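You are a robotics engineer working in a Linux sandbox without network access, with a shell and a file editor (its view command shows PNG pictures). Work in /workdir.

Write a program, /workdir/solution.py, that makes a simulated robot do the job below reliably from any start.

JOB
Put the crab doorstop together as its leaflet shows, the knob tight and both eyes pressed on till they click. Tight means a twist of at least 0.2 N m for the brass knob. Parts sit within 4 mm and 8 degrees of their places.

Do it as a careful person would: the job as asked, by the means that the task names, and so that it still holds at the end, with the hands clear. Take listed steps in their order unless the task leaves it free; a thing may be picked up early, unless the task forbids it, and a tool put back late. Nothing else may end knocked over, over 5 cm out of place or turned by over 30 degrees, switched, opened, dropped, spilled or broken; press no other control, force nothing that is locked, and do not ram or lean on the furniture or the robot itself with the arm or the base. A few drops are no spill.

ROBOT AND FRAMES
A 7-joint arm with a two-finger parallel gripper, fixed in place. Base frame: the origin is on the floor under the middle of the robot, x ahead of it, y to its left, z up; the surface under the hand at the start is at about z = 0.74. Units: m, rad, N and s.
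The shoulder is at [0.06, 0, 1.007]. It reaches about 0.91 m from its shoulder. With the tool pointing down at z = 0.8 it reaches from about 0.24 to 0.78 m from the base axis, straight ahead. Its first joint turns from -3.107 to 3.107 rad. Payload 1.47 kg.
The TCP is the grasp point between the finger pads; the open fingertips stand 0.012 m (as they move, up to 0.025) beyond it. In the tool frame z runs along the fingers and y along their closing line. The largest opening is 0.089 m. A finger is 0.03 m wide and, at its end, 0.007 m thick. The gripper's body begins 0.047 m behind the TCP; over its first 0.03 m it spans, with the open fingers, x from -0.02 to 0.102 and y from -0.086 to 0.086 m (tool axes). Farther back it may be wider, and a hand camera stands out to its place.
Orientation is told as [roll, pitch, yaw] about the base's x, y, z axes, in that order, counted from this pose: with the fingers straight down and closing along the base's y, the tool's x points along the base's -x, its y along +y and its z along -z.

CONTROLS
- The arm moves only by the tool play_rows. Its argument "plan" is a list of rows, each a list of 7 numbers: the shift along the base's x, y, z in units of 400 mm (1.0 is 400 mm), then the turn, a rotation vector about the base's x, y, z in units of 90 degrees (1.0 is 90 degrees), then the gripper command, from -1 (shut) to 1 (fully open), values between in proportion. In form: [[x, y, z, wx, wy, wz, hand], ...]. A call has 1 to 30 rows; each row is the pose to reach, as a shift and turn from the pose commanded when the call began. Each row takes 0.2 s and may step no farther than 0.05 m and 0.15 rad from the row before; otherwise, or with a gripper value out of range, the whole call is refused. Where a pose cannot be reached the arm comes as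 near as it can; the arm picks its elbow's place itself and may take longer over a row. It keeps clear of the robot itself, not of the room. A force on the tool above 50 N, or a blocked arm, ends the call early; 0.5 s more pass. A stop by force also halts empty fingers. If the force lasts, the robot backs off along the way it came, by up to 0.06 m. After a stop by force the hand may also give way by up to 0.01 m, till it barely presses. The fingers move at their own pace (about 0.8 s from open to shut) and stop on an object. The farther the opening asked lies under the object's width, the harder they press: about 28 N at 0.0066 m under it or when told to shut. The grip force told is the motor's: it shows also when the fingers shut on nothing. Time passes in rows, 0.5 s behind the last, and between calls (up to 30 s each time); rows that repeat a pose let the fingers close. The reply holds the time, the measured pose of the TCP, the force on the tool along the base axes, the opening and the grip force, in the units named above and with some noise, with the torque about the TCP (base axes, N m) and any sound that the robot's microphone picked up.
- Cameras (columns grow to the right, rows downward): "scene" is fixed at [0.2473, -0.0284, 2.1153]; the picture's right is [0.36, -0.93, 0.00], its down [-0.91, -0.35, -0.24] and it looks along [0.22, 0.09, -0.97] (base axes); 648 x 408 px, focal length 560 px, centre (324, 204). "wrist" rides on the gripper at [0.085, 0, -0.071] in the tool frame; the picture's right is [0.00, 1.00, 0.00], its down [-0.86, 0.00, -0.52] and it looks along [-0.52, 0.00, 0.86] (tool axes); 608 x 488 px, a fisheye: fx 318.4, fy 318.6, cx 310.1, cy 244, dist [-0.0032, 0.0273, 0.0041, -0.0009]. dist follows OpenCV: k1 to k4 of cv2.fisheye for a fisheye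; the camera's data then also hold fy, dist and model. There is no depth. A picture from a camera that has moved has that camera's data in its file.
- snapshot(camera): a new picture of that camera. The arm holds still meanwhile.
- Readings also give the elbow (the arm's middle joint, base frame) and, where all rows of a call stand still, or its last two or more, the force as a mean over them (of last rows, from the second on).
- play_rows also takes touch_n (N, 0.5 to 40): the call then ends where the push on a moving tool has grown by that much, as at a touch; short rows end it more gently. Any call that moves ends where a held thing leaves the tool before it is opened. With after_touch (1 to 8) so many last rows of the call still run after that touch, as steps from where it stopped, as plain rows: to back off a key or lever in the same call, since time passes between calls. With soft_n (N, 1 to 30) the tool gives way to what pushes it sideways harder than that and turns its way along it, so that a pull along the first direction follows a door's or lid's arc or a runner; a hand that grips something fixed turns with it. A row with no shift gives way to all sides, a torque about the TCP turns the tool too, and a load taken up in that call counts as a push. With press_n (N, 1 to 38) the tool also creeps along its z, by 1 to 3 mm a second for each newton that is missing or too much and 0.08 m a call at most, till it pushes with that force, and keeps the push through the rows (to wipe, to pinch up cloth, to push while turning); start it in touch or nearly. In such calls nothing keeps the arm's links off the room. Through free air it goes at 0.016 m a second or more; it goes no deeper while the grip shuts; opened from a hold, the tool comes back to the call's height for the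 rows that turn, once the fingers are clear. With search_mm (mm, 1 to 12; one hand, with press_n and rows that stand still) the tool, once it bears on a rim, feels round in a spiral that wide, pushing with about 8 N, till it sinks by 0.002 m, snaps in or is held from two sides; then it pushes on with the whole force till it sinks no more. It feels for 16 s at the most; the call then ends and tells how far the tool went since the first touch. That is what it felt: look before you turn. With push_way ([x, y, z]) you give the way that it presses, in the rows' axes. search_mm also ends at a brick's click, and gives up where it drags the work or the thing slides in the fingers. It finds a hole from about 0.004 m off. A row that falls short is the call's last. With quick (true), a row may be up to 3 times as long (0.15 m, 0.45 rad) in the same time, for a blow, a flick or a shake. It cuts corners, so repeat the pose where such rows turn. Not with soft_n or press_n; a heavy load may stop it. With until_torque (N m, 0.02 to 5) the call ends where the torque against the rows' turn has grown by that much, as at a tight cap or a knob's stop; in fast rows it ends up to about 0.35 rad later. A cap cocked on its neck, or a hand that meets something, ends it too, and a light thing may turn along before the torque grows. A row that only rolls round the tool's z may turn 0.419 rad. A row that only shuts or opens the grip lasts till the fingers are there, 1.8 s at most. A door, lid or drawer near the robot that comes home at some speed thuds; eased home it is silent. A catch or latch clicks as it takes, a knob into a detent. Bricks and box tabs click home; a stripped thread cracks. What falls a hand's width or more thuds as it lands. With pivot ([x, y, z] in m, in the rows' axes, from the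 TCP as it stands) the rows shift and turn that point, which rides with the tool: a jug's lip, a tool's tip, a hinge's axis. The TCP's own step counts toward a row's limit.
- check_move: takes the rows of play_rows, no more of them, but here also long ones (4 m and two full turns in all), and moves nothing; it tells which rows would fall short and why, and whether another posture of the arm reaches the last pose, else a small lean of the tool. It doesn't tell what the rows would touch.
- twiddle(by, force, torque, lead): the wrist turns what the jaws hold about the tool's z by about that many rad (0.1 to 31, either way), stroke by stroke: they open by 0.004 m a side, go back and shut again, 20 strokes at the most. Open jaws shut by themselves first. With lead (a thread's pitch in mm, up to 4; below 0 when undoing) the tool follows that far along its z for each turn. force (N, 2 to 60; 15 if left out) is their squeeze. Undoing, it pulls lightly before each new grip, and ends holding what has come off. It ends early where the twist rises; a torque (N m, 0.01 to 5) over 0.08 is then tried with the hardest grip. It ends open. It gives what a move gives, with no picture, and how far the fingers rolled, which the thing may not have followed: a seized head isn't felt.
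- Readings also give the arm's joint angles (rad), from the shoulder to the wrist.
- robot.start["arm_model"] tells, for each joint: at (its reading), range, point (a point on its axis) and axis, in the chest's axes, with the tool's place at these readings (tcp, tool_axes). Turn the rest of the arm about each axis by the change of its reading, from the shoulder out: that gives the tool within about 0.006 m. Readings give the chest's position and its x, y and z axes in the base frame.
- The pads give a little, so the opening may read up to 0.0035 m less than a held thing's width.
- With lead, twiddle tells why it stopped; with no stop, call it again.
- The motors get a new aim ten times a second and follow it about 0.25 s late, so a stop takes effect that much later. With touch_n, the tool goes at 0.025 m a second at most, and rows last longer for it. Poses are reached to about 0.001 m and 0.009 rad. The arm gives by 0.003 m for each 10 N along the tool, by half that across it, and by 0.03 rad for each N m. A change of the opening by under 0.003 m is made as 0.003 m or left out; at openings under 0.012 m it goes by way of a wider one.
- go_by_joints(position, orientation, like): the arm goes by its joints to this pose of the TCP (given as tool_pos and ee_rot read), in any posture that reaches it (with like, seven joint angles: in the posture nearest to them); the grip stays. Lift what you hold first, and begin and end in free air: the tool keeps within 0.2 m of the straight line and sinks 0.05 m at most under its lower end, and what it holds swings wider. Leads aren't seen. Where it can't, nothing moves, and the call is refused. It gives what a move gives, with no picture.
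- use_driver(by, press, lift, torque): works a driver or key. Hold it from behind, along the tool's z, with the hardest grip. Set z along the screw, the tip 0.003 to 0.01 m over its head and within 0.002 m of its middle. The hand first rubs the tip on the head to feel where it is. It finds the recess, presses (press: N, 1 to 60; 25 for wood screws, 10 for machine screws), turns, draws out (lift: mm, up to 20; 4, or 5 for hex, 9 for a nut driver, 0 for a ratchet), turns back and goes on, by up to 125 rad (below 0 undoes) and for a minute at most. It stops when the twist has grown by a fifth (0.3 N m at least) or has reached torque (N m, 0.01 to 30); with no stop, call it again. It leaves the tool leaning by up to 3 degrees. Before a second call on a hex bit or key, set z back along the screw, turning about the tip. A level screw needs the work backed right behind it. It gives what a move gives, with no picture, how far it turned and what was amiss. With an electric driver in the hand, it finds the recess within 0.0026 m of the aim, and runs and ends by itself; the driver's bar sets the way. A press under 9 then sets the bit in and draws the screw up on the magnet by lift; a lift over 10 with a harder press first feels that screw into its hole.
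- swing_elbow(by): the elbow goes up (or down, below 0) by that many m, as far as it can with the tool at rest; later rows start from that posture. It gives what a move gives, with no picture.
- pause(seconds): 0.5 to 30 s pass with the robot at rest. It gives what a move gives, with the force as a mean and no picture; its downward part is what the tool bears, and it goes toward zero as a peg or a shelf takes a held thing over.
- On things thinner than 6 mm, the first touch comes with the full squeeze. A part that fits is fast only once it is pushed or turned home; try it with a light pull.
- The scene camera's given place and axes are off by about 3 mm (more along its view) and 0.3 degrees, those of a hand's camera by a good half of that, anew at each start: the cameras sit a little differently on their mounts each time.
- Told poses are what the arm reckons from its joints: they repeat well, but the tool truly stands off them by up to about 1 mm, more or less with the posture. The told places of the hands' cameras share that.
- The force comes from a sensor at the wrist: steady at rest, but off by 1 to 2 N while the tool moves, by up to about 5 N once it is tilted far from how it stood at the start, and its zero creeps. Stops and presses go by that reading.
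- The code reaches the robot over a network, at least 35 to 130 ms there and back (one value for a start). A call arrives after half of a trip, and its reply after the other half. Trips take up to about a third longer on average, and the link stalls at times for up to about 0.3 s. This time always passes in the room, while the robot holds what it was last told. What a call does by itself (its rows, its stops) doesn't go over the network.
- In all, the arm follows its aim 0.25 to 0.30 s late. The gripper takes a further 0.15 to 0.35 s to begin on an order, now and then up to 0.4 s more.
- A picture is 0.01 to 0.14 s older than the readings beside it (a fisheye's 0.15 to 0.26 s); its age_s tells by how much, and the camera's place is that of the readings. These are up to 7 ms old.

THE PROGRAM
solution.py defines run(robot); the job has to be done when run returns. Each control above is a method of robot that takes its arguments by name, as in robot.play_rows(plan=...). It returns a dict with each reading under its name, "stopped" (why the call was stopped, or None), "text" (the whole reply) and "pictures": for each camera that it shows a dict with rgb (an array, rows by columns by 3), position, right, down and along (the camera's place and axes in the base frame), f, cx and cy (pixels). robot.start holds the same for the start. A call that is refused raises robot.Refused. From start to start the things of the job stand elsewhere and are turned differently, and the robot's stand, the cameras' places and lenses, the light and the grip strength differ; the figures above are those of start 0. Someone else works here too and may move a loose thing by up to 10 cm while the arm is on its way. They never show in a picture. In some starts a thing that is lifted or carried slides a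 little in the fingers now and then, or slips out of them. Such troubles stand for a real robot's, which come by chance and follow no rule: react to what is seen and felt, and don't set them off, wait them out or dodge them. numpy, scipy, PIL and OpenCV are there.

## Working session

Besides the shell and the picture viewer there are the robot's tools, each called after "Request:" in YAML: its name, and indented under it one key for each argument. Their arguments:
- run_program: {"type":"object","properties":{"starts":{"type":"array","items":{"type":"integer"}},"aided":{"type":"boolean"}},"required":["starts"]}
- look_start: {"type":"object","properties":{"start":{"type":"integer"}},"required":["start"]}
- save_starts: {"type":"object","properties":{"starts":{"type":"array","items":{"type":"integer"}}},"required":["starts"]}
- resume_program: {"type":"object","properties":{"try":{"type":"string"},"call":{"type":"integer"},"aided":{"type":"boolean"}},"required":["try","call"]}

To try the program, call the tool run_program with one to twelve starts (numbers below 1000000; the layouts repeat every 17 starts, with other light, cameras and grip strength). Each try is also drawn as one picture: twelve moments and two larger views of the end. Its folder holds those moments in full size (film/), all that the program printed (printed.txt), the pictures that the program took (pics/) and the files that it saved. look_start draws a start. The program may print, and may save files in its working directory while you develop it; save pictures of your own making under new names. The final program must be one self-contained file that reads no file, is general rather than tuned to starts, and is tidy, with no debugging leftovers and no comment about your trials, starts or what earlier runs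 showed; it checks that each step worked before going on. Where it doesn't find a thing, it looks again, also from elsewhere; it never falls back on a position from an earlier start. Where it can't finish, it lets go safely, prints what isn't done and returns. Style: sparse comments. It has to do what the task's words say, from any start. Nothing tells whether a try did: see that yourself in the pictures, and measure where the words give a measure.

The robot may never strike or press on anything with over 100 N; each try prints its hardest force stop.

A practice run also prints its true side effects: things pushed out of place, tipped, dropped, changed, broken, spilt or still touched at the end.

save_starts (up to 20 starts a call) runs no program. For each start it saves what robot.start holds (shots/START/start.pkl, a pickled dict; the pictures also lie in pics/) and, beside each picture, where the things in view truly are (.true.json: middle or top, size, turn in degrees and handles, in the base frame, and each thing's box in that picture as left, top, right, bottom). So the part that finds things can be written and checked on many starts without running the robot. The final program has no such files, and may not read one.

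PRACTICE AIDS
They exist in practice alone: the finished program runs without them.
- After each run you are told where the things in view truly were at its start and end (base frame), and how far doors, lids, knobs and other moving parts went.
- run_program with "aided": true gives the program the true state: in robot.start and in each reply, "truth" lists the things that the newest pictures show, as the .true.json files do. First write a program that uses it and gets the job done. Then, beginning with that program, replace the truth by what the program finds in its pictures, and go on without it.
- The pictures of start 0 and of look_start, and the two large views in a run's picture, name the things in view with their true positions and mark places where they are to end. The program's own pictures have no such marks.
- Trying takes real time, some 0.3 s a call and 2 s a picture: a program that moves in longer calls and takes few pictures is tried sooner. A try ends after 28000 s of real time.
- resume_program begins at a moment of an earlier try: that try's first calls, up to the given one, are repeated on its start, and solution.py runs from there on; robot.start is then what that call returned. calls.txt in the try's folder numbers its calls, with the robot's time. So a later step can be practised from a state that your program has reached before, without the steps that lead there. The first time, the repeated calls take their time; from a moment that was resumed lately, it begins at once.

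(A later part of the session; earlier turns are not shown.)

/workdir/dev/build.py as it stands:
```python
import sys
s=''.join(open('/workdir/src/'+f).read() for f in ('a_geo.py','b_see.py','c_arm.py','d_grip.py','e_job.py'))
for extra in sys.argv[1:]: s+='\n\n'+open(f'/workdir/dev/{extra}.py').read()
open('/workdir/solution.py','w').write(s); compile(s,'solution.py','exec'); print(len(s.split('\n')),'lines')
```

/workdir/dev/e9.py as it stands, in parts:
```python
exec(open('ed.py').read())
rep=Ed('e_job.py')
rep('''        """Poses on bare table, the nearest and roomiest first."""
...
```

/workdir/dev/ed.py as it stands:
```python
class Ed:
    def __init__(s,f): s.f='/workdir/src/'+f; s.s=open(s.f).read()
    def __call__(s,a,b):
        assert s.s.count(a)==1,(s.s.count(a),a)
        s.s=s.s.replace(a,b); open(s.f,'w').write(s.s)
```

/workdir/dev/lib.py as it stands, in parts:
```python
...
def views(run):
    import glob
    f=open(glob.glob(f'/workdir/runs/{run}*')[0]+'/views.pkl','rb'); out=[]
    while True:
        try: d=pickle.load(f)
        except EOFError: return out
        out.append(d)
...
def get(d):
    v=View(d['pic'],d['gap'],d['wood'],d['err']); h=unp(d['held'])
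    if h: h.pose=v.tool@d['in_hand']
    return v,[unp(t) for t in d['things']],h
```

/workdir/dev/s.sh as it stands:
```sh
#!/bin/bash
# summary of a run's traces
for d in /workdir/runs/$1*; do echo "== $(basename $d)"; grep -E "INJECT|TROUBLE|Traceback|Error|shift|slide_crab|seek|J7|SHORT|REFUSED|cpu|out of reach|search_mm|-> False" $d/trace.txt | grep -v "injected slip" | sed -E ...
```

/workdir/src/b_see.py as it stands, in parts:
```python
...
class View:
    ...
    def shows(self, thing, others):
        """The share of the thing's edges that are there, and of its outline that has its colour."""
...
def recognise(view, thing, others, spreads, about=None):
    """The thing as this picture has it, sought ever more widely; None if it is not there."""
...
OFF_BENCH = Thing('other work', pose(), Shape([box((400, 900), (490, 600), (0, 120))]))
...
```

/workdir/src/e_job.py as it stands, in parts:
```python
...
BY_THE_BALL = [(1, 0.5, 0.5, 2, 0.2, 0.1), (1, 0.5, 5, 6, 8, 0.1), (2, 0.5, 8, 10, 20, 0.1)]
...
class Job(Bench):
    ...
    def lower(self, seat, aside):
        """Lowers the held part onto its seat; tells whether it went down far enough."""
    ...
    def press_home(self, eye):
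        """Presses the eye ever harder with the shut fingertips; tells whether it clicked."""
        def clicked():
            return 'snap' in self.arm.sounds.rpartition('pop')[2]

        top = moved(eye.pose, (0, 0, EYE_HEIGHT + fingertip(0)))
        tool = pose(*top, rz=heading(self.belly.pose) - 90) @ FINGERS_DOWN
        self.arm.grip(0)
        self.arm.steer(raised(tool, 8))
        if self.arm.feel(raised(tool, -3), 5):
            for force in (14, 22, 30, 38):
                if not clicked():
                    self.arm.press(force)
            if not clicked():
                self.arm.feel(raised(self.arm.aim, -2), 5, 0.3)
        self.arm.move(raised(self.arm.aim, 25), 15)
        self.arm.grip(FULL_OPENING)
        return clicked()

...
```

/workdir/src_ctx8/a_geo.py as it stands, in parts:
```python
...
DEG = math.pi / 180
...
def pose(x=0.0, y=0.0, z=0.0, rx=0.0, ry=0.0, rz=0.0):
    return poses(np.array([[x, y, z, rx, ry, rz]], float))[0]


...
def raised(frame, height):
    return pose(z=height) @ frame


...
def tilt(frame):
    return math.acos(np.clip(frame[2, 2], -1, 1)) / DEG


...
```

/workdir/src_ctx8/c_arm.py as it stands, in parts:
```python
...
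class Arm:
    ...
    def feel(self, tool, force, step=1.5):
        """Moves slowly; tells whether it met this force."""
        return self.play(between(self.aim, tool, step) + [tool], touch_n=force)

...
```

```bash
cd /workdir; dev/s.sh 034 130 30; sed -n 1,45p runs/034_start218/trace.txt | grep -v found | cut -c1-200
```

```text
== 034_start218
[ 21 251] seek leg [595.4 426.21 15. ] v 3 leg[637,436,10,23,-123,-106] [98.19 0.9 1. 0]
[ 21 251] shift leg[637,436,10,23,-123,-106] w16,awk32 [476,415,8,48,-95,-96]
[ 50 302] shift leg[476,415,8,48,-95,-96] w11,awk29 [460,405,1,-14,-2,-156]
[204 546] shift knob[683,-112,-0,-0,0,-0] w31,awk15 [684,-152,0,0,0,-0]
[309 864] cpu 20
The crab doorstop is together.
[  0     0] case 033_start218 22
[  1   224] go_by_joints {} z 260.1 F [ 0.1 -0.2 -0.4] Tz -0.01 gap 0.0888 [-0.012, -0.284, 0.009, 2.238, 0.002, 1.19, -0.002]
[  1   224] recover
[  3   226]  survey
[ 12   236]   v1 track_crab belly[719.3,39.8,0.3,0.0,-0.0,-90.3] d [-0.2  -0.6   0.31  0.   -0.   -0.15] shows [0.78 0.87] 153
[ 12   236]   look_round  135
[ 21   251]   seek leg [595.4  426.21  15.  ] v 3 leg[637.4,436.5,10.4,23.5,-123.2,-106.2] [98.19  0.9   1.    0.92]
[ 21   251] shift leg[637.4,436.5,10.4,23.5,-123.2,-106.2] grip(w16.142857142857142,awk32,[19.0,24.9,1.2,-25.2,-93.9,122.4]) [476.1,415.3,8.2,48.7,-95.5,-96.7]
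[ 21   251]  pick leg[637.4,436.5,10.4,23.5,-123.2,-106.2] grip(w16.142857142857142,awk32,[19.0,24.9,1.2,-25.2,-93.9,122.4])
[ 24   264]   v6 grasp leg[637.6,436.7,10.4,23.6,-123.1,-106.2] d [-0.22 -0.14  0.04 -0.01 -0.02  0.14] shows [0.88 0.89] 56
[ 28   270]   play_rows {'touch_n': 6} z 35.2 F [ 0.  -0.3 -0.2] Tz 0.01 gap 0.0241 
[ 29   271]   shut on 14.1
[ 30   273]   play_rows {'touch_n': 10} z 47.0 F [-0.1 -0.4 -0.7] Tz 0.01 gap 0.0141 
[ 30   273]  set_down [476.1,415.3,8.2,48.7,-95.5,-96.7]
[ 33   277]   v7 track_held leg[476.0,417.0,44.4,49.5,-91.6,-91.6] d [ 2.84  0.85 -0.81  3.34 -3.97 -3.91] shows [0.79 0.93] 14
[ 37   282]   play_rows {'touch_n': 3} z 38.4 F [-0.4 -0.4 -0.7] Tz -0.04 gap 0.0141 stopped in row 5: touch
[ 39   285]  survey
[ 44   295]   go_by_joints {} z 260.5 F [ 0.  -0.5 -0.2] Tz -0.01 gap 0.0244 [-0.009, -0.286, 0.009, 2.238, 0.0, 1.19, -0.003]
[ 50   302]   v9 track_crab belly[719.0,39.3,0.7,0.0,-0.0,-90.2] d [ 0.45 -0.34  0.68  0.    0.    0.08] shows [0.8  0.87] 156
[ 50   302] shift leg[476.1,415.3,8.2,48.7,-95.5,-96.7] grip(w11.5,awk29,[45.9,22.7,23.0,-97.4,-120.4,72.1]) [460.6,405.6,1.5,-14.4,-2.9,-156.8]
[ 50   302]  pick leg[476.1,415.3,8.2,48.7,-95.5,-96.7] grip(w11.5,awk29,[45.9,22.7,23.0,-97.4,-120.4,72.1])
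[ 53   306]   v11 grasp leg[473.7,416.7,8.1,48.8,-95.5,-96.6] d [ 0.36 -2.72 -0.08  0.   -0.03  0.13] shows [0.81 0.97] 73
[ 57   312]   play_rows {'touch_n': 6} z 30.3 F [-0.5 -0.2  0. ] Tz 0.03 gap 0.0192 
[ 58   314]   shut on 12.6
[ 59   315]   play_rows {'touch_n': 10} z 41.8 F [-0.2 -0.3 -0.6] Tz 0.05 gap 0.0126 
[ 59   315]  set_down [460.6,405.6,1.5,-14.4,-2.9,-156.8]
[ 62   321]   v12 track_held leg[461.0,406.1,36.5,-13.5,-6.3,-156.9] d [-0.25 -0.46 -0.1  -0.7   1.72 -1.37] shows [0.89 0.48] 45
[ 66   327]   play_rows {'touch_n': 3} z 32.0 F [-0.3 -0.6  0. ] Tz -0.04 gap 0.0126 stopped in row 8: touch
[ 68   329] pick leg[460.6,405.6,1.5,-14.4,-2.9,-156.8] grip(w12,awk0,[34.0,0.0,24.5,0.0,180.0,0.0])
[ 70   338]  go_by_joints {} z 260.3 F [ 0.2 -0.6 -0.4] Tz -0.01 gap 0.0192 [-0.003, -0.29, 0.005, 2.243, 0.0, 1.185, 0.002]
[ 73   343]  v13 grasp leg[460.8,406.3,1.2,-14.5,-2.8,-157.5] d [-0.44 -0.58 -0.28  0.    0.01 -0.71] shows [0.98 0.79] 50
[ 77   349]  play_rows {'touch_n': 6} z 30.9 F [-0.1 -0.5 -0.5] Tz -0.02 gap 0.0192 
[ 78   350]  shut on 11.8
[ 79   352]  play_rows {'touch_n': 10} z 44.2 F [ 0.1 -0.4 -0.8] Tz -0.02 gap 0.0118 
[ 79   352] mount leg [-57.0,25.0,16.0,0.0,0.0,152.0]
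[ 79   352]  lower [-57.0,25.0,16.0,0.0,0.0,152.0] 
[ 83   359]   v14 track_held leg[744.1,97.3,45.7,0.0,-0.1,61.4] d [ 0.71 -0.11 -0.39 -0.04 -0.24  0.09] shows [0.97 0.93] 32
[ 83   359]   v14 track_crab belly[720.0,39.4,-0.3,0.0,-0.0,-90.1] d [-0.11  1.04 -0.29  0.   -0.    0.12] shows [0.93 0.9 ] 131
[ 85   364]   play_rows {'touch_n': 5} z 41.2 F [ 0.1 -0.9  2. ] Tz 0.02 gap 0.0118 
[ 87   367]  confirm leg[745.0,96.0,16.0,0.0,-0.3,61.9] [-57.0,25.0,16.0,0.0,0.0,152.0]
[ 89   368]   v15 confirm leg[745.2,96.6,15.9,0.1,0.4,61.8] d [ 0.62  0.15 -0.17  0.36  0.49 -0.11] shows [1.   0.98] 49
[ 89   368] pick paddle[601.3,-276.7,22.0,-0.0,0.0,174.3] grip(w12,awk4,[33.1,0.0,25.5,0.0,176.0,0.0])
[ 92   374]  v16 grasp paddle[601.8,-276.5,21.7,0.0,-0.0,173.9] d [-0.54 -0.32 -0.27 -0.01 -0.01 -0.39] shows [0.94 0.99] 52
```

```bash
cd /workdir
python dev/build.py dev
```

```text
1917 lines
```

Request:
run_program:
  starts: [400,401,402,403,404,405,406,407,408,409,410,411]

```text
start 400: the program ran to its end; ended at 866 s after 510 calls; force stops 0; side effects: none; picture: runs/035_start400/film.png
truly, at the start (base frame, m): walking leg middle [0.494, 0.248, 0.775], turned -150.0 degrees; swimming paddle middle [0.513, 0.218, 0.769], turned -150.0 degrees; walking leg middle [0.529, 0.187, 0.775], turned -150.0 degrees; pincer middle [0.538, 0.152, 0.778], turned -150.0 degrees; walking leg middle [0.563, 0.127, 0.775], turned -150.0 degrees; walking leg middle [0.495, -0.067, 0.775], turned -159.0 degrees; pincer middle [0.499, -0.103, 0.778], turned -159.0 degrees; walking leg middle [0.52, -0.133, 0.775], turned -159.0 degrees; walking leg middle [0.533, -0.165, 0.775], turned -159.0 degrees; swimming paddle middle [0.547, -0.197, 0.769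], turned -159.0 degrees; carapace middle [0.719, 0.276, 0.752], turned -107.0 degrees; brass knob middle [0.753, -0.136, 0.751], turned -78.0 degrees; crab eye middle [0.793, -0.199, 0.752], turned -66.0 degrees; crab eye middle [0.676, -0.321, 0.752], turned -104.0 degrees; peg board middle [0.511, -0.136, 0.755], turned -69.0 degrees; peg board middle [0.52, 0.182, 0.755], turned -60.0 degrees
truly, at the end (base frame, m): walking leg middle [0.752, 0.127, 0.769], turned 63.0 degrees; swimming paddle middle [0.781, 0.088, 0.763], turned 31.0 degrees; walking leg middle [0.711, 0.141, 0.769], turned 89.0 degrees; pincer middle [0.627, 0.091, 0.772], turned 153.0 degrees; walking leg middle [0.67, 0.129, 0.769], turned 116.0 degrees; walking leg middle [0.672, -0.059, 0.769], turned -114.0 degrees; pincer middle [0.628, -0.021, 0.772], turned -151.0 degrees; walking leg middle [0.713, -0.07, 0.769], turned -88.0 degrees; walking leg middle [0.754, -0.055, 0.769], turned -62.0 degrees; swimming paddle middle [0.782, -0.015, 0.763], turned -30.0 degrees; carapace middle [0.71, 0.036, 0.782], turned -90.0 degrees; brass knob middle [0.71, 0.036, 0.806], turned -93.0 degrees; crab eye middle [0.668, 0.053, 0.796], turned -67.0 degrees; crab eye middle [0.668, 0.019, 0.796], turned -105.0 degrees; peg board middle [0.52, 0.182, 0.755], turned -60.0 degrees; green pane middle [0.575, 0.49, 0.795], turned 0.0 degrees
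The crab doorstop is together.

start 401: the program ran to its end; ended at 754 s after 405 calls; force stops 0; side effects: none; picture: runs/035_start401/film.png
truly, at the start (base frame, m): walking leg middle [0.538, 0.272, 0.775], turned 173.0 degrees; swimming paddle middle [0.535, 0.237, 0.769], turned 173.0 degrees; walking leg middle [0.529, 0.202, 0.775], turned 173.0 degrees; pincer middle [0.515, 0.169, 0.778], turned 173.0 degrees; walking leg middle [0.52, 0.133, 0.775], turned 173.0 degrees; walking leg middle [0.585, -0.126, 0.775], turned 177.0 degrees; pincer middle [0.574, -0.161, 0.778], turned 177.0 degrees; walking leg middle [0.582, -0.196, 0.775], turned 177.0 degrees; walking leg middle [0.58, -0.231, 0.775], turned 177.0 degrees; swimming paddle middle [0.579, -0.266, 0.769], turned 177.0 degrees; carapace middle [0.68, 0.289, 0.752], turned -94.0 degrees; brass knob middle [0.696, -0.156, 0.751], turned -77.0 degrees; crab eye middle [0.794, -0.225, 0.752], turned -62.0 degrees; crab eye middle [0.708, -0.263, 0.752], turned -107.0 degrees; peg board middle [0.518, 0.204, 0.755], turned -97.0 degrees
truly, at the end (base frame, m): walking leg middle [0.753, 0.131, 0.769], turned 62.0 degrees; swimming paddle middle [0.782, 0.092, 0.763], turned 30.0 degrees; walking leg middle [0.713, 0.146, 0.769], turned 88.0 degrees; pincer middle [0.628, 0.097, 0.772], turned 152.0 degrees; walking leg middle [0.671, 0.134, 0.769], turned 115.0 degrees; walking leg middle [0.671, -0.054, 0.769], turned -115.0 degrees; pincer middle [0.628, -0.016, 0.772], turned -152.0 degrees; walking leg middle [0.713, -0.065, 0.769], turned -88.0 degrees; walking leg middle [0.753, -0.051, 0.769], turned -62.0 degrees; swimming paddle middle [0.781,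 -0.012, 0.763], turned -31.0 degrees; carapace middle [0.711, 0.041, 0.782], turned -90.0 degrees; brass knob middle [0.71, 0.04, 0.806], turned -97.0 degrees; crab eye middle [0.668, 0.057, 0.796], turned -31.0 degrees; crab eye middle [0.669, 0.023, 0.796], turned -106.0 degrees; peg board middle [0.518, 0.204, 0.755], turned -97.0 degrees; green pane middle [0.575, 0.49, 0.795], turned 0.0 degrees
The crab doorstop is together.

start 402: the program ran to its end; ended at 813 s after 466 calls; force stops 0; side effects: none; picture: runs/035_start402/film.png
truly, at the start (base frame, m): walking leg middle [0.473, 0.267, 0.775], turned -155.0 degrees; swimming paddle middle [0.489, 0.236, 0.769], turned -155.0 degrees; walking leg middle [0.503, 0.204, 0.775], turned -155.0 degrees; pincer middle [0.509, 0.168, 0.778], turned -155.0 degrees; walking leg middle [0.532, 0.14, 0.775], turned -155.0 degrees; walking leg middle [0.538, -0.066, 0.775], turned 158.0 degrees; pincer middle [0.516, -0.095, 0.778], turned 158.0 degrees; walking leg middle [0.512, -0.131, 0.775], turned 158.0 degrees; walking leg middle [0.498, -0.163, 0.775], turned 158.0 degrees; swimming paddle middle [0.486, -0.196, 0.769], turned 158.0 degrees; carapace middle [0.764, 0.343, 0.752], turned -89.0 degrees; brass knob middle [0.696, -0.085, 0.751], turned -102.0 degrees; crab eye middle [0.655, -0.292, 0.752], turned -85.0 degrees; crab eye middle [0.708, -0.183, 0.752], turned -80.0 degrees; peg board middle [0.502, -0.127, 0.755], turned -112.0 degrees; crab belly middle [0.72, 0.04, 0.775], turned -90.0 degrees
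truly, at the end (base frame, m): walking leg middle [0.744, 0.13, 0.769], turned 62.0 degrees; swimming paddle middle [0.773, 0.09, 0.763], turned 31.0 degrees; walking leg middle [0.703, 0.144, 0.769], turned 88.0 degrees; pincer middle [0.619, 0.095, 0.772], turned 152.0 degrees; walking leg middle [0.661, 0.132, 0.769], turned 116.0 degrees; walking leg middle [0.662, -0.056, 0.769], turned -115.0 degrees; pincer middle [0.619, -0.018, 0.772], turned -152.0 degrees; walking leg middle [0.704, -0.068, 0.769], turned -88.0 degrees; walking leg middle [0.745, -0.053, 0.769], turned -62.0 degrees; swimming paddle middle [0.773, -0.013, 0.763], turned -30.0 degrees; carapace middle [0.701, 0.039, 0.782], turned -89.0 degrees; brass knob middle [0.701, 0.038, 0.806], turned -132.0 degrees; crab eye middle [0.659, 0.055, 0.796], turned -71.0 degrees; crab eye middle [0.659, 0.021, 0.796], turned -79.0 degrees; peg board middle [0.493, 0.199, 0.755], turned -65.0 degrees; green pane middle [0.575, 0.49, 0.795], turned 0.0 degrees
The crab doorstop is together.

start 403: the program ran to its end; ended at 780 s after 428 calls; force stops 0; side effects: none; picture: runs/035_start403/film.png
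truly, at the start (base frame, m): walking leg middle [0.487, 0.319, 0.775], turned 176.0 degrees; swimming paddle middle [0.486, 0.284, 0.769], turned 176.0 degrees; walking leg middle [0.482, 0.249, 0.775], turned 176.0 degrees; pincer middle [0.47, 0.215, 0.778], turned 176.0 degrees; walking leg middle [0.477, 0.179, 0.775], turned 176.0 degrees; walking leg middle [0.618, -0.151, 0.775], turned -175.0 degrees; pincer middle [0.611, -0.187, 0.778], turned -175.0 degrees; walking leg middle [0.623, -0.221, 0.775], turned -175.0 degrees; walking leg middle [0.626, -0.256, 0.775], turned -175.0 degrees; swimming paddle middle [0.631, -0.29, 0.769], turned -175.0 degrees; carapace middle [0.639, 0.28, 0.752], turned -92.0 degrees; brass knob middle [0.725, -0.199, 0.751], turned -86.0 degrees; crab eye middle [0.762, -0.27, 0.752], turned -67.0 degrees; crab eye middle [0.72, -0.308, 0.752], turned -60.0 degrees; peg board middle [0.613, -0.222, 0.755], turned -85.0 degrees
truly, at the end (base frame, m): walking leg middle [0.722, 0.145, 0.769], turned 88.0 degrees; swimming paddle middle [0.792, 0.091, 0.763], turned 31.0 degrees; walking leg middle [0.681, 0.134, 0.769], turned 115.0 degrees; pincer middle [0.638, 0.096, 0.772], turned 152.0 degrees; walking leg middle [0.763, 0.131, 0.769], turned 62.0 degrees; walking leg middle [0.681, -0.055, 0.769], turned -115.0 degrees; pincer middle [0.638, -0.017, 0.772], turned -152.0 degrees; walking leg middle [0.722, -0.066, 0.769], turned -88.0 degrees; walking leg middle [0.763, -0.051, 0.769], turned -62.0 degrees; swimming paddle middle [0.792, -0.012, 0.763], turned -30.0 degrees; carapace middle [0.721, 0.039, 0.782], turned -90.0 degrees; brass knob middle [0.72, 0.04, 0.806], turned -115.0 degrees; crab eye middle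 [0.678, 0.056, 0.796], turned -56.0 degrees; crab eye middle [0.678, 0.022, 0.796], turned -61.0 degrees; peg board middle [0.471, 0.25, 0.755], turned -94.0 degrees; green pane middle [0.575, 0.49, 0.795], turned 0.0 degrees
The crab doorstop is together.

start 404: the program ran to its end; ended at 821 s after 444 calls; force stops 0; side effects: none; picture: runs/035_start404/film.png
truly, at the start (base frame, m): walking leg middle [0.514, 0.397, 0.775], turned -159.0 degrees; swimming paddle middle [0.528, 0.365, 0.769], turned -159.0 degrees; walking leg middle [0.539, 0.332, 0.775], turned -159.0 degrees; pincer middle [0.543, 0.296, 0.778], turned -159.0 degrees; walking leg middle [0.564, 0.267, 0.775], turned -159.0 degrees; walking leg middle [0.538, -0.106, 0.775], turned 161.0 degrees; pincer middle [0.517, -0.136, 0.778], turned 161.0 degrees; walking leg middle [0.515, -0.172, 0.775], turned 161.0 degrees; walking leg middle [0.503, -0.205, 0.775], turned 161.0 degrees; swimming paddle middle [0.493, -0.239, 0.769], turned 161.0 degrees; carapace middle [0.723, 0.29, 0.752], turned -95.0 degrees; brass knob middle [0.644, -0.141, 0.751], turned -55.0 degrees; crab eye middle [0.807, -0.242, 0.752], turned -90.0 degrees; crab eye middle [0.793, -0.302, 0.752], turned -127.0 degrees; peg board middle [0.505, -0.169, 0.755], turned -109.0 degrees; crab belly middle [0.72, 0.04, 0.775], turned -90.0 degrees
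truly, at the end (base frame, m): walking leg middle [0.751, 0.125, 0.769], turned 63.0 degrees; swimming paddle middle [0.781, 0.086, 0.763], turned 31.0 degrees; walking leg middle [0.71, 0.139, 0.769], turned 89.0 degrees; pincer middle [0.627, 0.088, 0.772], turned 153.0 degrees; walking leg middle [0.669, 0.126, 0.769], turned 116.0 degrees; walking leg middle [0.672, -0.062, 0.769], turned -114.0 degrees; pincer middle [0.628, -0.025, 0.772], turned -151.0 degrees; walking leg middle [0.714, -0.073, 0.769], turned -87.0 degrees; walking leg middle [0.754, -0.057, 0.769], turned -61.0 degrees; swimming paddle middle [0.782, -0.018, 0.763], turned -30.0 degrees; carapace middle [0.71, 0.033, 0.782], turned -89.0 degrees; brass knob middle [0.71, 0.033, 0.806], turned -99.0 degrees; crab eye middle [0.668, 0.015, 0.796], turned -89.0 degrees; crab eye middle [0.667, 0.049, 0.796], turned -127.0 degrees; peg board middle [0.53, 0.329, 0.755], turned -69.0 degrees; green pane middle [0.575, 0.49, 0.795], turned 0.0 degrees
The crab doorstop is together.

start 405: the program ran to its end; ended at 727 s after 415 calls; force stops 0; side effects: none; picture: runs/035_start405/film.png
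truly, at the start (base frame, m): walking leg middle [0.559, 0.383, 0.775], turned -154.0 degrees; swimming paddle middle [0.576, 0.352, 0.769], turned -154.0 degrees; walking leg middle [0.59, 0.32, 0.775], turned -154.0 degrees; pincer middle [0.597, 0.284, 0.778], turned -154.0 degrees; walking leg middle [0.62, 0.257, 0.775], turned -154.0 degrees; walking leg middle [0.578, -0.133, 0.775], turned 174.0 degrees; pincer middle [0.565, -0.167, 0.778], turned 174.0 degrees; walking leg middle [0.571, -0.203, 0.775], turned 174.0 degrees; walking leg middle [0.567, -0.237, 0.775], turned 174.0 degrees; swimming paddle middle [0.565, -0.272, 0.769], turned 174.0 degrees; carapace middle [0.753, 0.294, 0.752], turned -88.0 degrees; brass knob middle [0.684, -0.111, 0.751], turned -98.0 degrees; crab eye middle [0.758, -0.216, 0.752], turned -67.0 degrees; crab eye middle [0.808, -0.228, 0.752], turned -124.0 degrees; peg board middle [0.561, -0.202, 0.755], turned -96.0 degrees
truly, at the end (base frame, m): walking leg middle [0.764, 0.131, 0.769], turned 62.0 degrees; swimming paddle middle [0.793, 0.091, 0.763], turned 30.0 degrees; walking leg middle [0.723, 0.145, 0.769], turned 88.0 degrees; pincer middle [0.638, 0.097, 0.772], turned 152.0 degrees; walking leg middle [0.681, 0.134, 0.769], turned 115.0 degrees; walking leg middle [0.681, -0.054, 0.769], turned -115.0 degrees; pincer middle [0.637, -0.017, 0.772], turned -152.0 degrees; walking leg middle [0.723, -0.066, 0.769], turned -88.0 degrees; walking leg middle [0.764, -0.051, 0.769], turned -62.0 degrees; swimming paddle middle [0.792, -0.012, 0.763], turned -30.0 degrees; carapace middle [0.721, 0.04, 0.782], turned -90.0 degrees; brass knob middle [0.72, 0.04, 0.806], turned -122.0 degrees; crab eye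 middle [0.678, 0.023, 0.796], turned -68.0 degrees; crab eye middle [0.678, 0.057, 0.796], turned -124.0 degrees; peg board middle [0.58, 0.315, 0.755], turned -64.0 degrees; green pane middle [0.575, 0.49, 0.795], turned 0.0 degrees
The crab doorstop is together.

start 406: the program ran to its end; ended at 900 s after 494 calls; force stops 0; side effects: none; picture: runs/035_start406/film.png
truly, at the start (base frame, m): walking leg middle [0.609, 0.345, 0.775], turned 178.0 degrees; swimming paddle middle [0.609, 0.31, 0.769], turned 178.0 degrees; walking leg middle [0.606, 0.275, 0.775], turned 178.0 degrees; pincer middle [0.596, 0.24, 0.778], turned 178.0 degrees; walking leg middle [0.604, 0.205, 0.775], turned 178.0 degrees; walking leg middle [0.631, -0.152, 0.775], turned 149.0 degrees; pincer middle [0.605, -0.178, 0.778], turned 149.0 degrees; walking leg middle [0.595, -0.213, 0.775], turned 149.0 degrees; walking leg middle [0.577, -0.243, 0.775], turned 149.0 degrees; swimming paddle middle [0.561, -0.273, 0.769], turned 149.0 degrees; carapace middle [0.745, 0.317, 0.752], turned -87.0 degrees; brass knob middle [0.627, -0.056, 0.751], turned -63.0 degrees; crab eye middle [0.808, -0.231, 0.752], turned -75.0 degrees; crab eye middle [0.768, -0.298, 0.752], turned -60.0 degrees; peg board middle [0.596, 0.275, 0.755], turned -92.0 degrees; crab belly middle [0.72, 0.04, 0.775], turned -90.0 degrees
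truly, at the end (base frame, m): walking leg middle [0.763, 0.13, 0.769], turned 62.0 degrees; swimming paddle middle [0.792, -0.012, 0.763], turned -30.0 degrees; walking leg middle [0.723, 0.145, 0.769], turned 88.0 degrees; pincer middle [0.638, 0.096, 0.772], turned 152.0 degrees; walking leg middle [0.681, 0.134, 0.769], turned 115.0 degrees; walking leg middle [0.681, -0.054, 0.769], turned -115.0 degrees; pincer middle [0.637, -0.017, 0.772], turned -152.0 degrees; walking leg middle [0.723, -0.066, 0.769], turned -88.0 degrees; walking leg middle [0.763, -0.051, 0.769], turned -62.0 degrees; swimming paddle middle [0.792, 0.091, 0.763], turned 30.0 degrees; carapace middle [0.721, 0.04, 0.782], turned -90.0 degrees; brass knob middle [0.72, 0.04, 0.806], turned -20.0 degrees; crab eye middle [0.678, 0.057, 0.796], turned -76.0 degrees; crab eye middle [0.678, 0.023, 0.796], turned -62.0 degrees; peg board middle [0.596, 0.275, 0.755], turned -92.0 degrees; green pane middle [0.575, 0.49, 0.795], turned 0.0 degrees
The crab doorstop is together.

start 407: the program ran to its end; ended at 718 s after 408 calls; force stops 0; side effects: none; picture: runs/035_start407/film.png
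truly, at the start (base frame, m): walking leg middle [0.493, 0.31, 0.775], turned -175.0 degrees; swimming paddle middle [0.498, 0.275, 0.769], turned -175.0 degrees; walking leg middle [0.499, 0.24, 0.775], turned -175.0 degrees; pincer middle [0.493, 0.205, 0.778], turned -175.0 degrees; walking leg middle [0.506, 0.171, 0.775], turned -175.0 degrees; walking leg middle [0.509, -0.146, 0.775], turned -169.0 degrees; pincer middle [0.506, -0.182, 0.778], turned -169.0 degrees; walking leg middle [0.522, -0.215, 0.775], turned -169.0 degrees; walking leg middle [0.529, -0.249, 0.775], turned -169.0 degrees; swimming paddle middle [0.537, -0.283, 0.769], turned -169.0 degrees; carapace middle [0.669, 0.326, 0.752], turned -76.0 degrees; brass knob middle [0.715, -0.177, 0.751], turned -99.0 degrees; crab eye middle [0.647, -0.268, 0.752], turned -101.0 degrees; crab eye middle [0.796, -0.198, 0.752], turned -75.0 degrees; peg board middle [0.512, -0.217, 0.755], turned -79.0 degrees; peg board middle [0.489, 0.239, 0.755], turned -85.0 degrees
truly, at the end (base frame, m): walking leg middle [0.744, 0.129, 0.769], turned 62.0 degrees; swimming paddle middle [0.773, 0.09, 0.763], turned 31.0 degrees; walking leg middle [0.703, 0.144, 0.769], turned 88.0 degrees; pincer middle [0.619, 0.093, 0.772], turned 153.0 degrees; walking leg middle [0.662, 0.132, 0.769], turned 115.0 degrees; walking leg middle [0.663, -0.056, 0.769], turned -114.0 degrees; pincer middle [0.62, -0.019, 0.772], turned -151.0 degrees; walking leg middle [0.705, -0.067, 0.769], turned -88.0 degrees; walking leg middle [0.745, -0.053, 0.769], turned -62.0 degrees; swimming paddle middle [0.774, -0.013, 0.763], turned -30.0 degrees; carapace middle [0.702, 0.038, 0.782], turned -90.0 degrees; brass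 knob middle [0.701, 0.038, 0.806], turned -128.0 degrees; crab eye middle [0.659, 0.02, 0.796], turned -102.0 degrees; crab eye middle [0.659, 0.054, 0.796], turned -75.0 degrees; peg board middle [0.489, 0.239, 0.755], turned -85.0 degrees; green pane middle [0.575, 0.49, 0.795], turned 0.0 degrees
The crab doorstop is together.

start 408: the program ran to its end; ended at 1135 s after 701 calls; force stops 0; side effects: none; picture: runs/035_start408/film.png
truly, at the start (base frame, m): walking leg middle [0.557, 0.413, 0.775], turned -163.0 degrees; swimming paddle middle [0.569, 0.38, 0.769], turned -163.0 degrees; walking leg middle [0.578, 0.346, 0.775], turned -163.0 degrees; pincer middle [0.579, 0.31, 0.778], turned -163.0 degrees; walking leg middle [0.598, 0.279, 0.775], turned -163.0 degrees; walking leg middle [0.569, -0.148, 0.775], turned -155.0 degrees; pincer middle [0.575, -0.183, 0.778], turned -155.0 degrees; walking leg middle [0.598, -0.211, 0.775], turned -155.0 degrees; walking leg middle [0.613, -0.243, 0.775], turned -155.0 degrees; swimming paddle middle [0.629, -0.274, 0.769], turned -155.0 degrees; carapace middle [0.728, 0.292, 0.752], turned -89.0 degrees; brass knob middle [0.732, -0.178, 0.751], turned -108.0 degrees; crab eye middle [0.771, -0.275, 0.752], turned -86.0 degrees; crab eye middle [0.726, -0.299, 0.752], turned -117.0 degrees; peg board middle [0.588, -0.216, 0.755], turned -65.0 degrees; crab belly middle [0.72, 0.04, 0.775], turned -90.0 degrees
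truly, at the end (base frame, m): walking leg middle [0.744, 0.129, 0.769], turned 62.0 degrees; swimming paddle middle [0.773, 0.091, 0.763], turned 30.0 degrees; walking leg middle [0.704, 0.144, 0.769], turned 88.0 degrees; pincer middle [0.619, 0.094, 0.772], turned 152.0 degrees; walking leg middle [0.662, 0.132, 0.769], turned 115.0 degrees; walking leg middle [0.663, -0.056, 0.769], turned -115.0 degrees; pincer middle [0.619, -0.019, 0.772], turned -151.0 degrees; walking leg middle [0.705, -0.067, 0.769], turned -88.0 degrees; walking leg middle [0.745, -0.053, 0.769], turned -62.0 degrees; swimming paddle middle [0.774, -0.013, 0.763], turned -30.0 degrees; carapace middle [0.702, 0.038, 0.782], turned -90.0 degrees; brass knob middle [0.702, 0.038, 0.806], turned -134.0 degrees; crab eye middle [0.66, 0.021, 0.796], turned -144.0 degrees; crab eye middle [0.66, 0.055, 0.796], turned -135.0 degrees; peg board middle [0.568, 0.343, 0.755], turned -73.0 degrees; green pane middle [0.575, 0.49, 0.795], turned 0.0 degrees
The crab doorstop is together.

start 409: the program ran to its end; ended at 795 s after 452 calls; force stops 0; side effects: none; picture: runs/035_start409/film.png
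truly, at the start (base frame, m): walking leg middle [0.461, 0.309, 0.775], turned -151.0 degrees; swimming paddle middle [0.479, 0.279, 0.769], turned -151.0 degrees; walking leg middle [0.495, 0.248, 0.775], turned -151.0 degrees; pincer middle [0.504, 0.213, 0.778], turned -151.0 degrees; walking leg middle [0.529, 0.187, 0.775], turned -151.0 degrees; walking leg middle [0.541, -0.156, 0.775], turned 176.0 degrees; pincer middle [0.529, -0.19, 0.778], turned 176.0 degrees; walking leg middle [0.536, -0.226, 0.775], turned 176.0 degrees; walking leg middle [0.534, -0.26, 0.775], turned 176.0 degrees; swimming paddle middle [0.533, -0.295, 0.769], turned 176.0 degrees; carapace middle [0.744, 0.349, 0.752], turned -102.0 degrees; brass knob middle [0.777, -0.082, 0.751], turned -106.0 degrees; crab eye middle [0.806, -0.251, 0.752], turned -83.0 degrees; crab eye middle [0.7, -0.309, 0.752], turned -87.0 degrees; peg board middle [0.526, -0.225, 0.755], turned -94.0 degrees; crab belly middle [0.72, 0.04, 0.775], turned -90.0 degrees
truly, at the end (base frame, m): walking leg middle [0.735, 0.124, 0.769], turned 62.0 degrees; swimming paddle middle [0.764, 0.086, 0.763], turned 31.0 degrees; walking leg middle [0.694, 0.139, 0.769], turned 88.0 degrees; pincer middle [0.61, 0.088, 0.772], turned 153.0 degrees; walking leg middle [0.653, 0.127, 0.769], turned 115.0 degrees; walking leg middle [0.655, -0.061, 0.769], turned -114.0 degrees; pincer middle [0.611, -0.024, 0.772], turned -151.0 degrees; walking leg middle [0.697, -0.072, 0.769], turned -87.0 degrees; walking leg middle [0.737, -0.058, 0.769], turned -61.0 degrees; swimming paddle middle [0.765, -0.018, 0.763], turned -30.0 degrees; carapace middle [0.693, 0.032, 0.782], turned -89.0 degrees; brass knob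 middle [0.693, 0.033, 0.806], turned -131.0 degrees; crab eye middle [0.65, 0.049, 0.796], turned -75.0 degrees; crab eye middle [0.651, 0.015, 0.796], turned -87.0 degrees; peg board middle [0.486, 0.243, 0.755], turned -61.0 degrees; green pane middle [0.575, 0.49, 0.795], turned 0.0 degrees
The crab doorstop is together.

start 410: the program ran to its end; ended at 720 s after 384 calls; force stops 0; side effects: none; picture: runs/035_start410/film.png
truly, at the start (base frame, m): walking leg middle [0.614, 0.416, 0.775], turned 172.0 degrees; swimming paddle middle [0.611, 0.382, 0.769], turned 172.0 degrees; walking leg middle [0.605, 0.347, 0.775], turned 172.0 degrees; pincer middle [0.591, 0.314, 0.778], turned 172.0 degrees; walking leg middle [0.595, 0.278, 0.775], turned 172.0 degrees; walking leg middle [0.476, -0.032, 0.775], turned -173.0 degrees; pincer middle [0.471, -0.068, 0.778], turned -173.0 degrees; walking leg middle [0.484, -0.102, 0.775], turned -173.0 degrees; walking leg middle [0.488, -0.137, 0.775], turned -173.0 degrees; swimming paddle middle [0.494, -0.171, 0.769], turned -173.0 degrees; carapace middle [0.764, 0.33, 0.752], turned -92.0 degrees; brass knob middle [0.683, -0.228, 0.751], turned -78.0 degrees; crab eye middle [0.825, -0.282, 0.752], turned -118.0 degrees; crab eye middle [0.61, -0.272, 0.752], turned -55.0 degrees; peg board middle [0.474, -0.103, 0.755], turned -83.0 degrees; crab belly middle [0.72, 0.04, 0.775], turned -90.0 degrees
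truly, at the end (base frame, m): walking leg middle [0.763, 0.131, 0.769], turned 62.0 degrees; swimming paddle middle [0.792, 0.091, 0.763], turned 30.0 degrees; walking leg middle [0.723, 0.145, 0.769], turned 88.0 degrees; pincer middle [0.638, 0.097, 0.772], turned 152.0 degrees; walking leg middle [0.681, 0.134, 0.769], turned 115.0 degrees; walking leg middle [0.681, -0.054, 0.769], turned -115.0 degrees; pincer middle [0.638, -0.017, 0.772], turned -152.0 degrees; walking leg middle [0.723, -0.066, 0.769], turned -88.0 degrees; walking leg middle [0.763, -0.051, 0.769], turned -62.0 degrees; swimming paddle middle [0.792, -0.012, 0.763], turned -30.0 degrees; carapace middle [0.72, 0.04, 0.782], turned -90.0 degrees; brass knob middle [0.72, 0.04, 0.806], turned -102.0 degrees; crab eye middle [0.678, 0.057, 0.796], turned -117.0 degrees; crab eye middle [0.678, 0.023, 0.796], turned -55.0 degrees; peg board middle [0.594, 0.349, 0.755], turned -98.0 degrees; green pane middle [0.575, 0.49, 0.795], turned 0.0 degrees
The crab doorstop is together.

start 411: the program ran to its end; ended at 883 s after 462 calls; force stops 0; side effects: none; picture: runs/035_start411/film.png
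truly, at the start (base frame, m): walking leg middle [0.524, 0.253, 0.775], turned -156.0 degrees; swimming paddle middle [0.539, 0.222, 0.769], turned -156.0 degrees; walking leg middle [0.552, 0.189, 0.775], turned -156.0 degrees; pincer middle [0.557, 0.153, 0.778], turned -156.0 degrees; walking leg middle [0.58, 0.125, 0.775], turned -156.0 degrees; walking leg middle [0.65, -0.119, 0.775], turned 158.0 degrees; pincer middle [0.628, -0.148, 0.778], turned 158.0 degrees; walking leg middle [0.624, -0.184, 0.775], turned 158.0 degrees; walking leg middle [0.61, -0.216, 0.775], turned 158.0 degrees; swimming paddle middle [0.598, -0.249, 0.769], turned 158.0 degrees; carapace middle [0.731, 0.314, 0.752], turned -91.0 degrees; brass knob middle [0.757, -0.197, 0.751], turned -88.0 degrees; crab eye middle [0.764, -0.143, 0.752], turned -121.0 degrees; crab eye middle [0.811, -0.273, 0.752], turned -75.0 degrees; peg board middle [0.614, -0.18, 0.755], turned -112.0 degrees
truly, at the end (base frame, m): walking leg middle [0.749, 0.132, 0.769], turned 62.0 degrees; swimming paddle middle [0.778, 0.093, 0.763], turned 30.0 degrees; walking leg middle [0.708, 0.147, 0.769], turned 88.0 degrees; pincer middle [0.623, 0.098, 0.772], turned 152.0 degrees; walking leg middle [0.666, 0.135, 0.769], turned 115.0 degrees; walking leg middle [0.666, -0.052, 0.769], turned -115.0 degrees; pincer middle [0.623, -0.015, 0.772], turned -152.0 degrees; walking leg middle [0.708, -0.064, 0.769], turned -88.0 degrees; walking leg middle [0.749, -0.05, 0.769], turned -62.0 degrees; swimming paddle middle [0.777, -0.01, 0.763], turned -30.0 degrees; carapace middle [0.706, 0.042, 0.782], turned -90.0 degrees; brass knob middle [0.706, 0.042, 0.806], turned -113.0 degrees; crab eye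 middle [0.664, 0.025, 0.796], turned -77.0 degrees; crab eye middle [0.664, 0.059, 0.796], turned -45.0 degrees; peg board middle [0.542, 0.185, 0.755], turned -66.0 degrees; green pane middle [0.575, 0.49, 0.795], turned 0.0 degrees
The crab doorstop is together.
```

```bash
cd /workdir; dev/s.sh 035 120 30 | grep -vE "together|cpu|slide_crab"
```

```text
== 035_start400
[165 264] TROUBLE the held thing left the tool
[189 304] seek paddle [591. 308.7 15. ] v 30 paddle[638,321,8,24,-115,-116] [90. 0.92 1. 0]
[189 304] shift paddle[638,321,8,24,-115,-116] w14,awk21 [599,385,8,48,-95,-97]
[214 346] shift paddle[599,385,8,48,-95,-97] w40,awk36 [598,339,2,19,-6,141]
[223 360] SHORT would fall short: row 19, 20, 21 (row 19: joint 2, 7 at its end (1 is at the shoulder); short by 0.001 m
== 035_start401
[335 719] search [0, -0, 0] | stopped in row 12: it sank and bears again, or is held from two sides
== 035_start402
[ 21 37] shift knob[695,-84,0,-0,-0,0] w31,awk0 [652,-152,0,0,0,0]
[347 710] TROUBLE the fingers did not get the eye
[369 747] seek eye [ 597.35 -283.87 15. ] v 56 eye[599,-285,0,0,0,-15] [0. 0.96 1. 0]
== 035_start403
[310 670] TROUBLE the eye is not where it was
[334 713] seek eye [ 851.73 -258.09 15. ] v 52 eye[856,-263,0,0,0,131] [0. 0.93 0.94 0]
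== 035_start404
[ 49 88] shift shell[721,291,-0,-0,0,-95] w38,awk7 [731,296,0,-0,-0,-125]
== 035_start405
[259 406] shift knob[684,-111,-0,-0,0,-0] w31,awk7 [684,-152,0,0,0,-0]
== 035_start406
[ 31 60] TROUBLE the held thing left the tool
[ 55 100] seek leg [621.15 197.01 15. ] v 10 leg[656,204,30,-8,0,178] [5.57 0.96 0.97 0]
[293 502] TROUBLE the carapace is not where it was
[316 544] seek shell [766.9 346.34 15. ] v 52 shell[779,369,0,0,0,-87] [0. 0.82 0.89 0]
== 035_start407
== 035_start408
[309 668] -> False
[316 678] TROUBLE the eye does not click
[327 694] shift eye[659,20,42,0,-0,0] w15,awk7 [604,40,0,0,0,0]
[361 745] -> False
[370 758] TROUBLE the eye does not click
[381 773] shift eye[659,55,43,0,-0,-29] w15,awk0 [604,40,0,0,0,0]
[415 828] -> False
[424 840] TROUBLE the eye does not click
[435 856] shift eye[659,54,42,0,-0,-29] w15,awk0 [604,40,0,0,0,0]
[498 953] -> False
[507 965] TROUBLE the eye does not click
[518 980] shift eye[659,21,43,0,-0,0] w15,awk14 [604,40,0,0,0,0]
[554 1035] -> False
[563 1048] TROUBLE the eye does not click
[574 1063] shift eye[659,20,42,0,-0,-59] w15,awk0 [604,40,0,0,0,-29]
== 035_start409
[ 34 58] shift knob[775,-80,-0,0,0,-0] w31,awk7 [748,-152,0,0,0,-0]
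== 035_start410
== 035_start411
[273 493] shift knob[756,-196,-0,0,0,0] w31,awk7 [732,-200,0,0,0,0]
[315 725] TROUBLE the eye is not where it was
[336 763] seek eye [ 764.96 -197.62 15. ] v 53 eye[767,-199,0,0,0,73] [0. 0.93 0.92 0]
[353 799] search [0, -0, -0] | stopped in row 11: it sank and bears again, or is held from two sides
```

```bash
cd /workdir; grep -nE "press_n|heard|touch_n': 5|press_home|-> |TROUBLE|track_held eye|track_crab shell|search" runs/035_start408/trace.txt | awk -F'[][]' '$2+0>=292' | sed -E "s/^[0-9]+://; s/ +/ /g; s/, 'soft_n': 1, 'push_way': \[0, 0, -1\]//; s/play_rows //; s/Tz [-0-9.]+ //; s/stopped in row [0-9]+: //" | grep -v "track_" | cut -c1-120 | head -100
```

```text
[293 644] {'touch_n': 5} z 39.8 F [ 0. -0.6 -0.4] gap 0.0157 
[300 655] {'touch_n': 5} z 72.8 F [ 0.4 -0.2 0.6] gap 0.0157 touch
[302 658] press_home eye[659.8,20.7,42.6,-0.0,0.0,0.4]
[307 665] {'touch_n': 5} z 91.3 F [-0.1 -0.5 4. ] gap 0.0 
[309 668] -> False
[316 678] {'touch_n': 5} z 82.9 F [-0.1 -0.3 -0.3] gap 0.015 
[316 678] TROUBLE the eye does not click
[345 722] {'touch_n': 5} z 38.3 F [-0.1 -0.7 0. ] gap 0.015 
[352 732] {'touch_n': 5} z 69.9 F [-0.3 -0.3 0.4] gap 0.015 touch
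[354 735] press_home eye[660.0,55.4,43.0,-0.0,0.0,-29.6]
[359 742] {'touch_n': 5} z 91.7 F [-0.7 -0.5 3.1] gap 0.0 
[361 745] -> False
[370 758] {'touch_n': 5} z 82.3 F [-0.1 -0.4 -0.1] gap 0.015 
[370 758] TROUBLE the eye does not click
[399 805] {'touch_n': 5} z 38.9 F [ 0.2 -0.4 -0.1] gap 0.015 
[406 815] {'touch_n': 5} z 70.9 F [ 0. -0.4 0.9] gap 0.015 touch
[408 818] press_home eye[659.9,54.6,42.8,-0.0,-0.0,-29.6]
[413 825] {'touch_n': 5} z 91.5 F [-0.8 -0.4 3. ] gap 0.0 
[415 828] -> False
[424 840] {'touch_n': 5} z 81.0 F [ 0. -0.4 -0.4] gap 0.015 
[424 840] TROUBLE the eye does not click
[453 884] {'touch_n': 5} z 38.8 F [-0.1 -0.4 -0.3] gap 0.015 
[460 894] {'touch_n': 5} z 71.3 F [ 0.4 -0.1 0.3] gap 0.015 touch
[462 897] press_home eye[660.1,55.0,43.0,-0.0,0.0,-29.6]
[467 904] {'touch_n': 5} z 91.4 F [ 0.3 -0.5 0.1] gap 0.0 touch
[468 907] {'press_n': 14} z 91.0 F [-1.1 -0.6 14.4] gap 0.0 
[469 910] {'press_n': 22} z 90.2 F [-1.1 -0.6 21.8] gap 0.0 heard: snap
[471 913] -> True
[482 929] {'touch_n': 5} z 40.9 F [ 0.3 -0.5 -0.5] gap 0.0157 
[489 939] {'touch_n': 5} z 74.0 F [ 0.6 -0.1 0.3] gap 0.0157 touch
[491 942] press_home eye[659.6,21.4,42.9,-0.0,0.0,0.4]
[496 950] {'touch_n': 5} z 91.6 F [-0.3 -0.8 4.2] gap 0.0 
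[498 953] -> False
[507 965] {'touch_n': 5} z 84.6 F [ 0.3 -0.3 -0.4] gap 0.0157 
[507 965] TROUBLE the eye does not click
[538 1012] {'touch_n': 5} z 38.3 F [ 0.2 -0.4 0.1] gap 0.0157 
[545 1022] {'touch_n': 5} z 70.6 F [ 0.3 -0.1 0.1] gap 0.0157 touch
[547 1025] press_home eye[660.2,20.5,42.6,-0.0,-0.0,-59.7]
[552 1032] {'touch_n': 5} z 91.6 F [-0.7 -0.1 4.7] gap 0.0 
[554 1035] -> False
[563 1048] {'touch_n': 5} z 80.9 F [ 0.1 -0.1 -0.1] gap 0.0157 
[563 1048] TROUBLE the eye does not click
[590 1088] {'touch_n': 5} z 38.8 F [ 0.1 -0.3 0.1] gap 0.0157 
[595 1096] {'touch_n': 5} z 70.6 F [-0.1 -0.5 0.9] gap 0.0157 touch
[597 1099] press_home eye[660.0,21.1,42.6,-0.0,0.0,-59.7]
[602 1107] {'touch_n': 5} z 91.6 F [-0.1 -0.3 1.1] gap 0.0 touch
[603 1110] {'press_n': 14} z 91.0 F [-2. -0.2 14.7] gap 0.0 
[604 1113] {'press_n': 22} z 90.2 F [ 1. 0. 20.5] gap 0.0 heard: snap
[606 1116] -> True
```

```bash
cd /workdir/dev; cat > e10.py <<'E'
exec(open('ed.py').read())
rep=Ed('e_job.py')
rep("if self.arm.feel(raised(tool, -3), 5):","if self.arm.feel(raised(tool, -9), 5):")
E
python e10.py; cd ..; f(){ awk -F'[][]' -v a=$2 -v b=$3 '$2+0>=a && $2+0<=b' runs/035_start$1/trace.txt | sed -E "s/ +/ /g; s/play_rows //; s/, 'push_way': \[0, 0, -1\]//" | cut -c1-170; echo; }; f 402 337 347; f 401 328 336; f 411 346 354
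echo "first press touch, all runs:"; for t in runs/02[67]*/trace.txt runs/03*/trace.txt; do grep -A2 "press_home" $t | grep touch_n; done | awk '{print ($NF=="touch")?"touch":"none"}' | sort | uniq -c
echo "force at snap:"; grep -h "heard: snap" runs/02[67]*/trace.txt runs/03*/trace.txt | grep -oE "'(press|touch)_n': [0-9]+" | sort | uniq -c
```

```text
[337 695] v51 confirm eye[658.9,21.1,42.7,0.1,-2.0,0.5] d [ 0.39 -0.13 0.07 0.05 -2.02 -0.06] shows [0.86 0.5 ] 42
[337 695] pick eye[654.1,-291.5,-0.0,-0.0,-0.0,0.0] grip(w15.5,awk0,[0.0,-0.0,26.4,-180.0,0.0,0.0])
[340 700] v52 grasp eye[654.5,-291.9,-0.0,0.0,-0.0,-0.0] d [ 0.42 -0.33 -0.04 0. -0.01 -0.05] shows [0.92 0.88] 38
[344 706] {'touch_n': 6} z 25.8 F [-0.6 -0.7 0. ] Tz 0.0 gap 0.0243 
[345 707] shut on 0.0
[347 710] lose eye[654.5,-291.9,-0.0,0.0,-0.0,-0.0]
[347 710] TROUBLE the fingers did not get the eye
[347 710] recover

[330 707] v51 track_held eye[668.7,58.1,68.6,0.6,0.1,30.3] d [ 1.44 0.17 -0.54 0.39 0.06 0. ] shows [1. 0.71] 30
[330 707] v51 track_crab shell[709.7,40.5,30.0,0.0,-0.0,-89.6] d [-0. -0.25 -0.03 0. -0. 0.05] shows [0.88 0.98] 129
[334 712] {'touch_n': 5} z 80.6 F [-0.4 -0.2 0.3] Tz 0.01 gap 0.0156 stopped in row 6: touch
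[335 719] {'press_n': 6, 'search_mm': 5} z 74.0 F [-0.4 -0.3 0.9] Tz -0.01 gap 0.0156 the tool went since the first touch: [0.0016, -0.0006, 0.0] | stopped in row 12: it 

[348 791] v57 track_held eye[663.9,24.7,67.5,0.1,-0.9,120.0] d [ 1.02 0.1 -0.81 0.55 0.04 0. ] shows [0.91 0.66] 32
[348 791] v57 track_crab shell[705.9,41.4,29.9,-0.0,-0.0,-90.0] d [ 0.2 -0.02 -0.07 0. -0. 0.04] shows [0.84 0.97] 173
[352 797] {'touch_n': 5} z 78.6 F [ 0.1 -0.3 -0.7] Tz 0.0 gap 0.015 stopped in row 5: touch
[353 799] {'press_n': 6, 'search_mm': 5} z 72.4 F [ 0.2 -0.3 0.1] Tz 0.0 gap 0.015 the tool went since the first touch: [0.0001, -0.0008, -0.0066] | stopped in row 11: it

first press touch, all runs:
      6 none
     95 touch
force at snap:
     16 'press_n': 14
     57 'press_n': 22
     22 'press_n': 30
```

```bash
cd /workdir/dev; cat > t63.py <<'E'
exec(open("lib.py").read())
import glob,os,re
locate=_locate
NEW=[(0.4, 0.5, 0.25, 2, 0.2, 0.1), (0.6, 0.5, 5, 6, 8, 0.1), (2, 0.5, 8, 10, 20, 0.1)]
out=[]
for run in sorted(glob.glob('/workdir/runs/02[67]*')+glob.glob('/workdir/runs/03[135]*')):
    ks=sorted({int(m) for m in re.findall(r'v(\d+) track_held eye',open(run+'/trace.txt').read())})
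    if not ks: continue
    V=views(os.path.basename(run))
    for k in ks:
        v,th,h=get(V[k])
        if tilt(h.pose)>10: continue
        r=[]
        for sp in (BY_THE_BALL,NEW):
            f=recognise(v,h,[],sp,v.tool@pose(z=10))
            r.append(np.r_[f.pose[:3,3]-h.pose[:3,3],(f.pose[:3,2]-h.pose[:3,2])[:2]/DEG,v.shows(f,[])[0]])
        out.append(r)
        if abs(r[1][:3]).max()>0.9: print(run[-12:],k,r[0],r[1])
out=np.array(out); print(len(out)); print(out.mean(0)); print(out.std(0)); print(out[:,:,5].min(0))
E
OMP_NUM_THREADS=1 python t63.py
```

```text
026_start109 48 [ 1.78 -0.16  0.64 -0.07  0.16  0.92] [ 1.06 -0.2   0.01 -0.13  0.2   0.92]
033_start231 76 [ 0.97  1.03  0.99 -0.09 -3.52  0.9 ] [ 0.21  0.96  0.34 -0.1  -3.34  0.87]
033_start237 58 [ 1.43 -0.06  0.51 -0.07 -0.35  0.97] [ 1.12 -0.08  0.06 -0.14 -0.19  0.97]
035_start400 62 [ 1.87 -0.07  0.69 -0.08 -0.27  0.91] [ 1.    0.01  0.02 -0.12 -0.35  0.91]
035_start408 53 [-0.22  1.1   1.05  0.03 -3.82  0.79] [-0.6   1.1   0.39  0.06 -3.44  0.86]
035_start408 67 [-0.5   0.35  1.2   0.85 -1.55  0.91] [-0.94  0.06  0.5   0.8  -1.4   0.78]
035_start408 77 [ 0.42  0.03  1.1  -0.14 -0.2   0.88] [ 0.7   0.01  1.12 -2.36 -0.36  0.89]
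102
[[ 0.55  0.04  0.59 -0.05 -0.2   0.92]
 [ 0.25  0.04  0.18 -0.1  -0.2   0.92]]
[[0.5  0.19 0.31 0.13 0.56 0.04]
 [0.39 0.18 0.15 0.26 0.52 0.05]]
[0.77 0.77]
```

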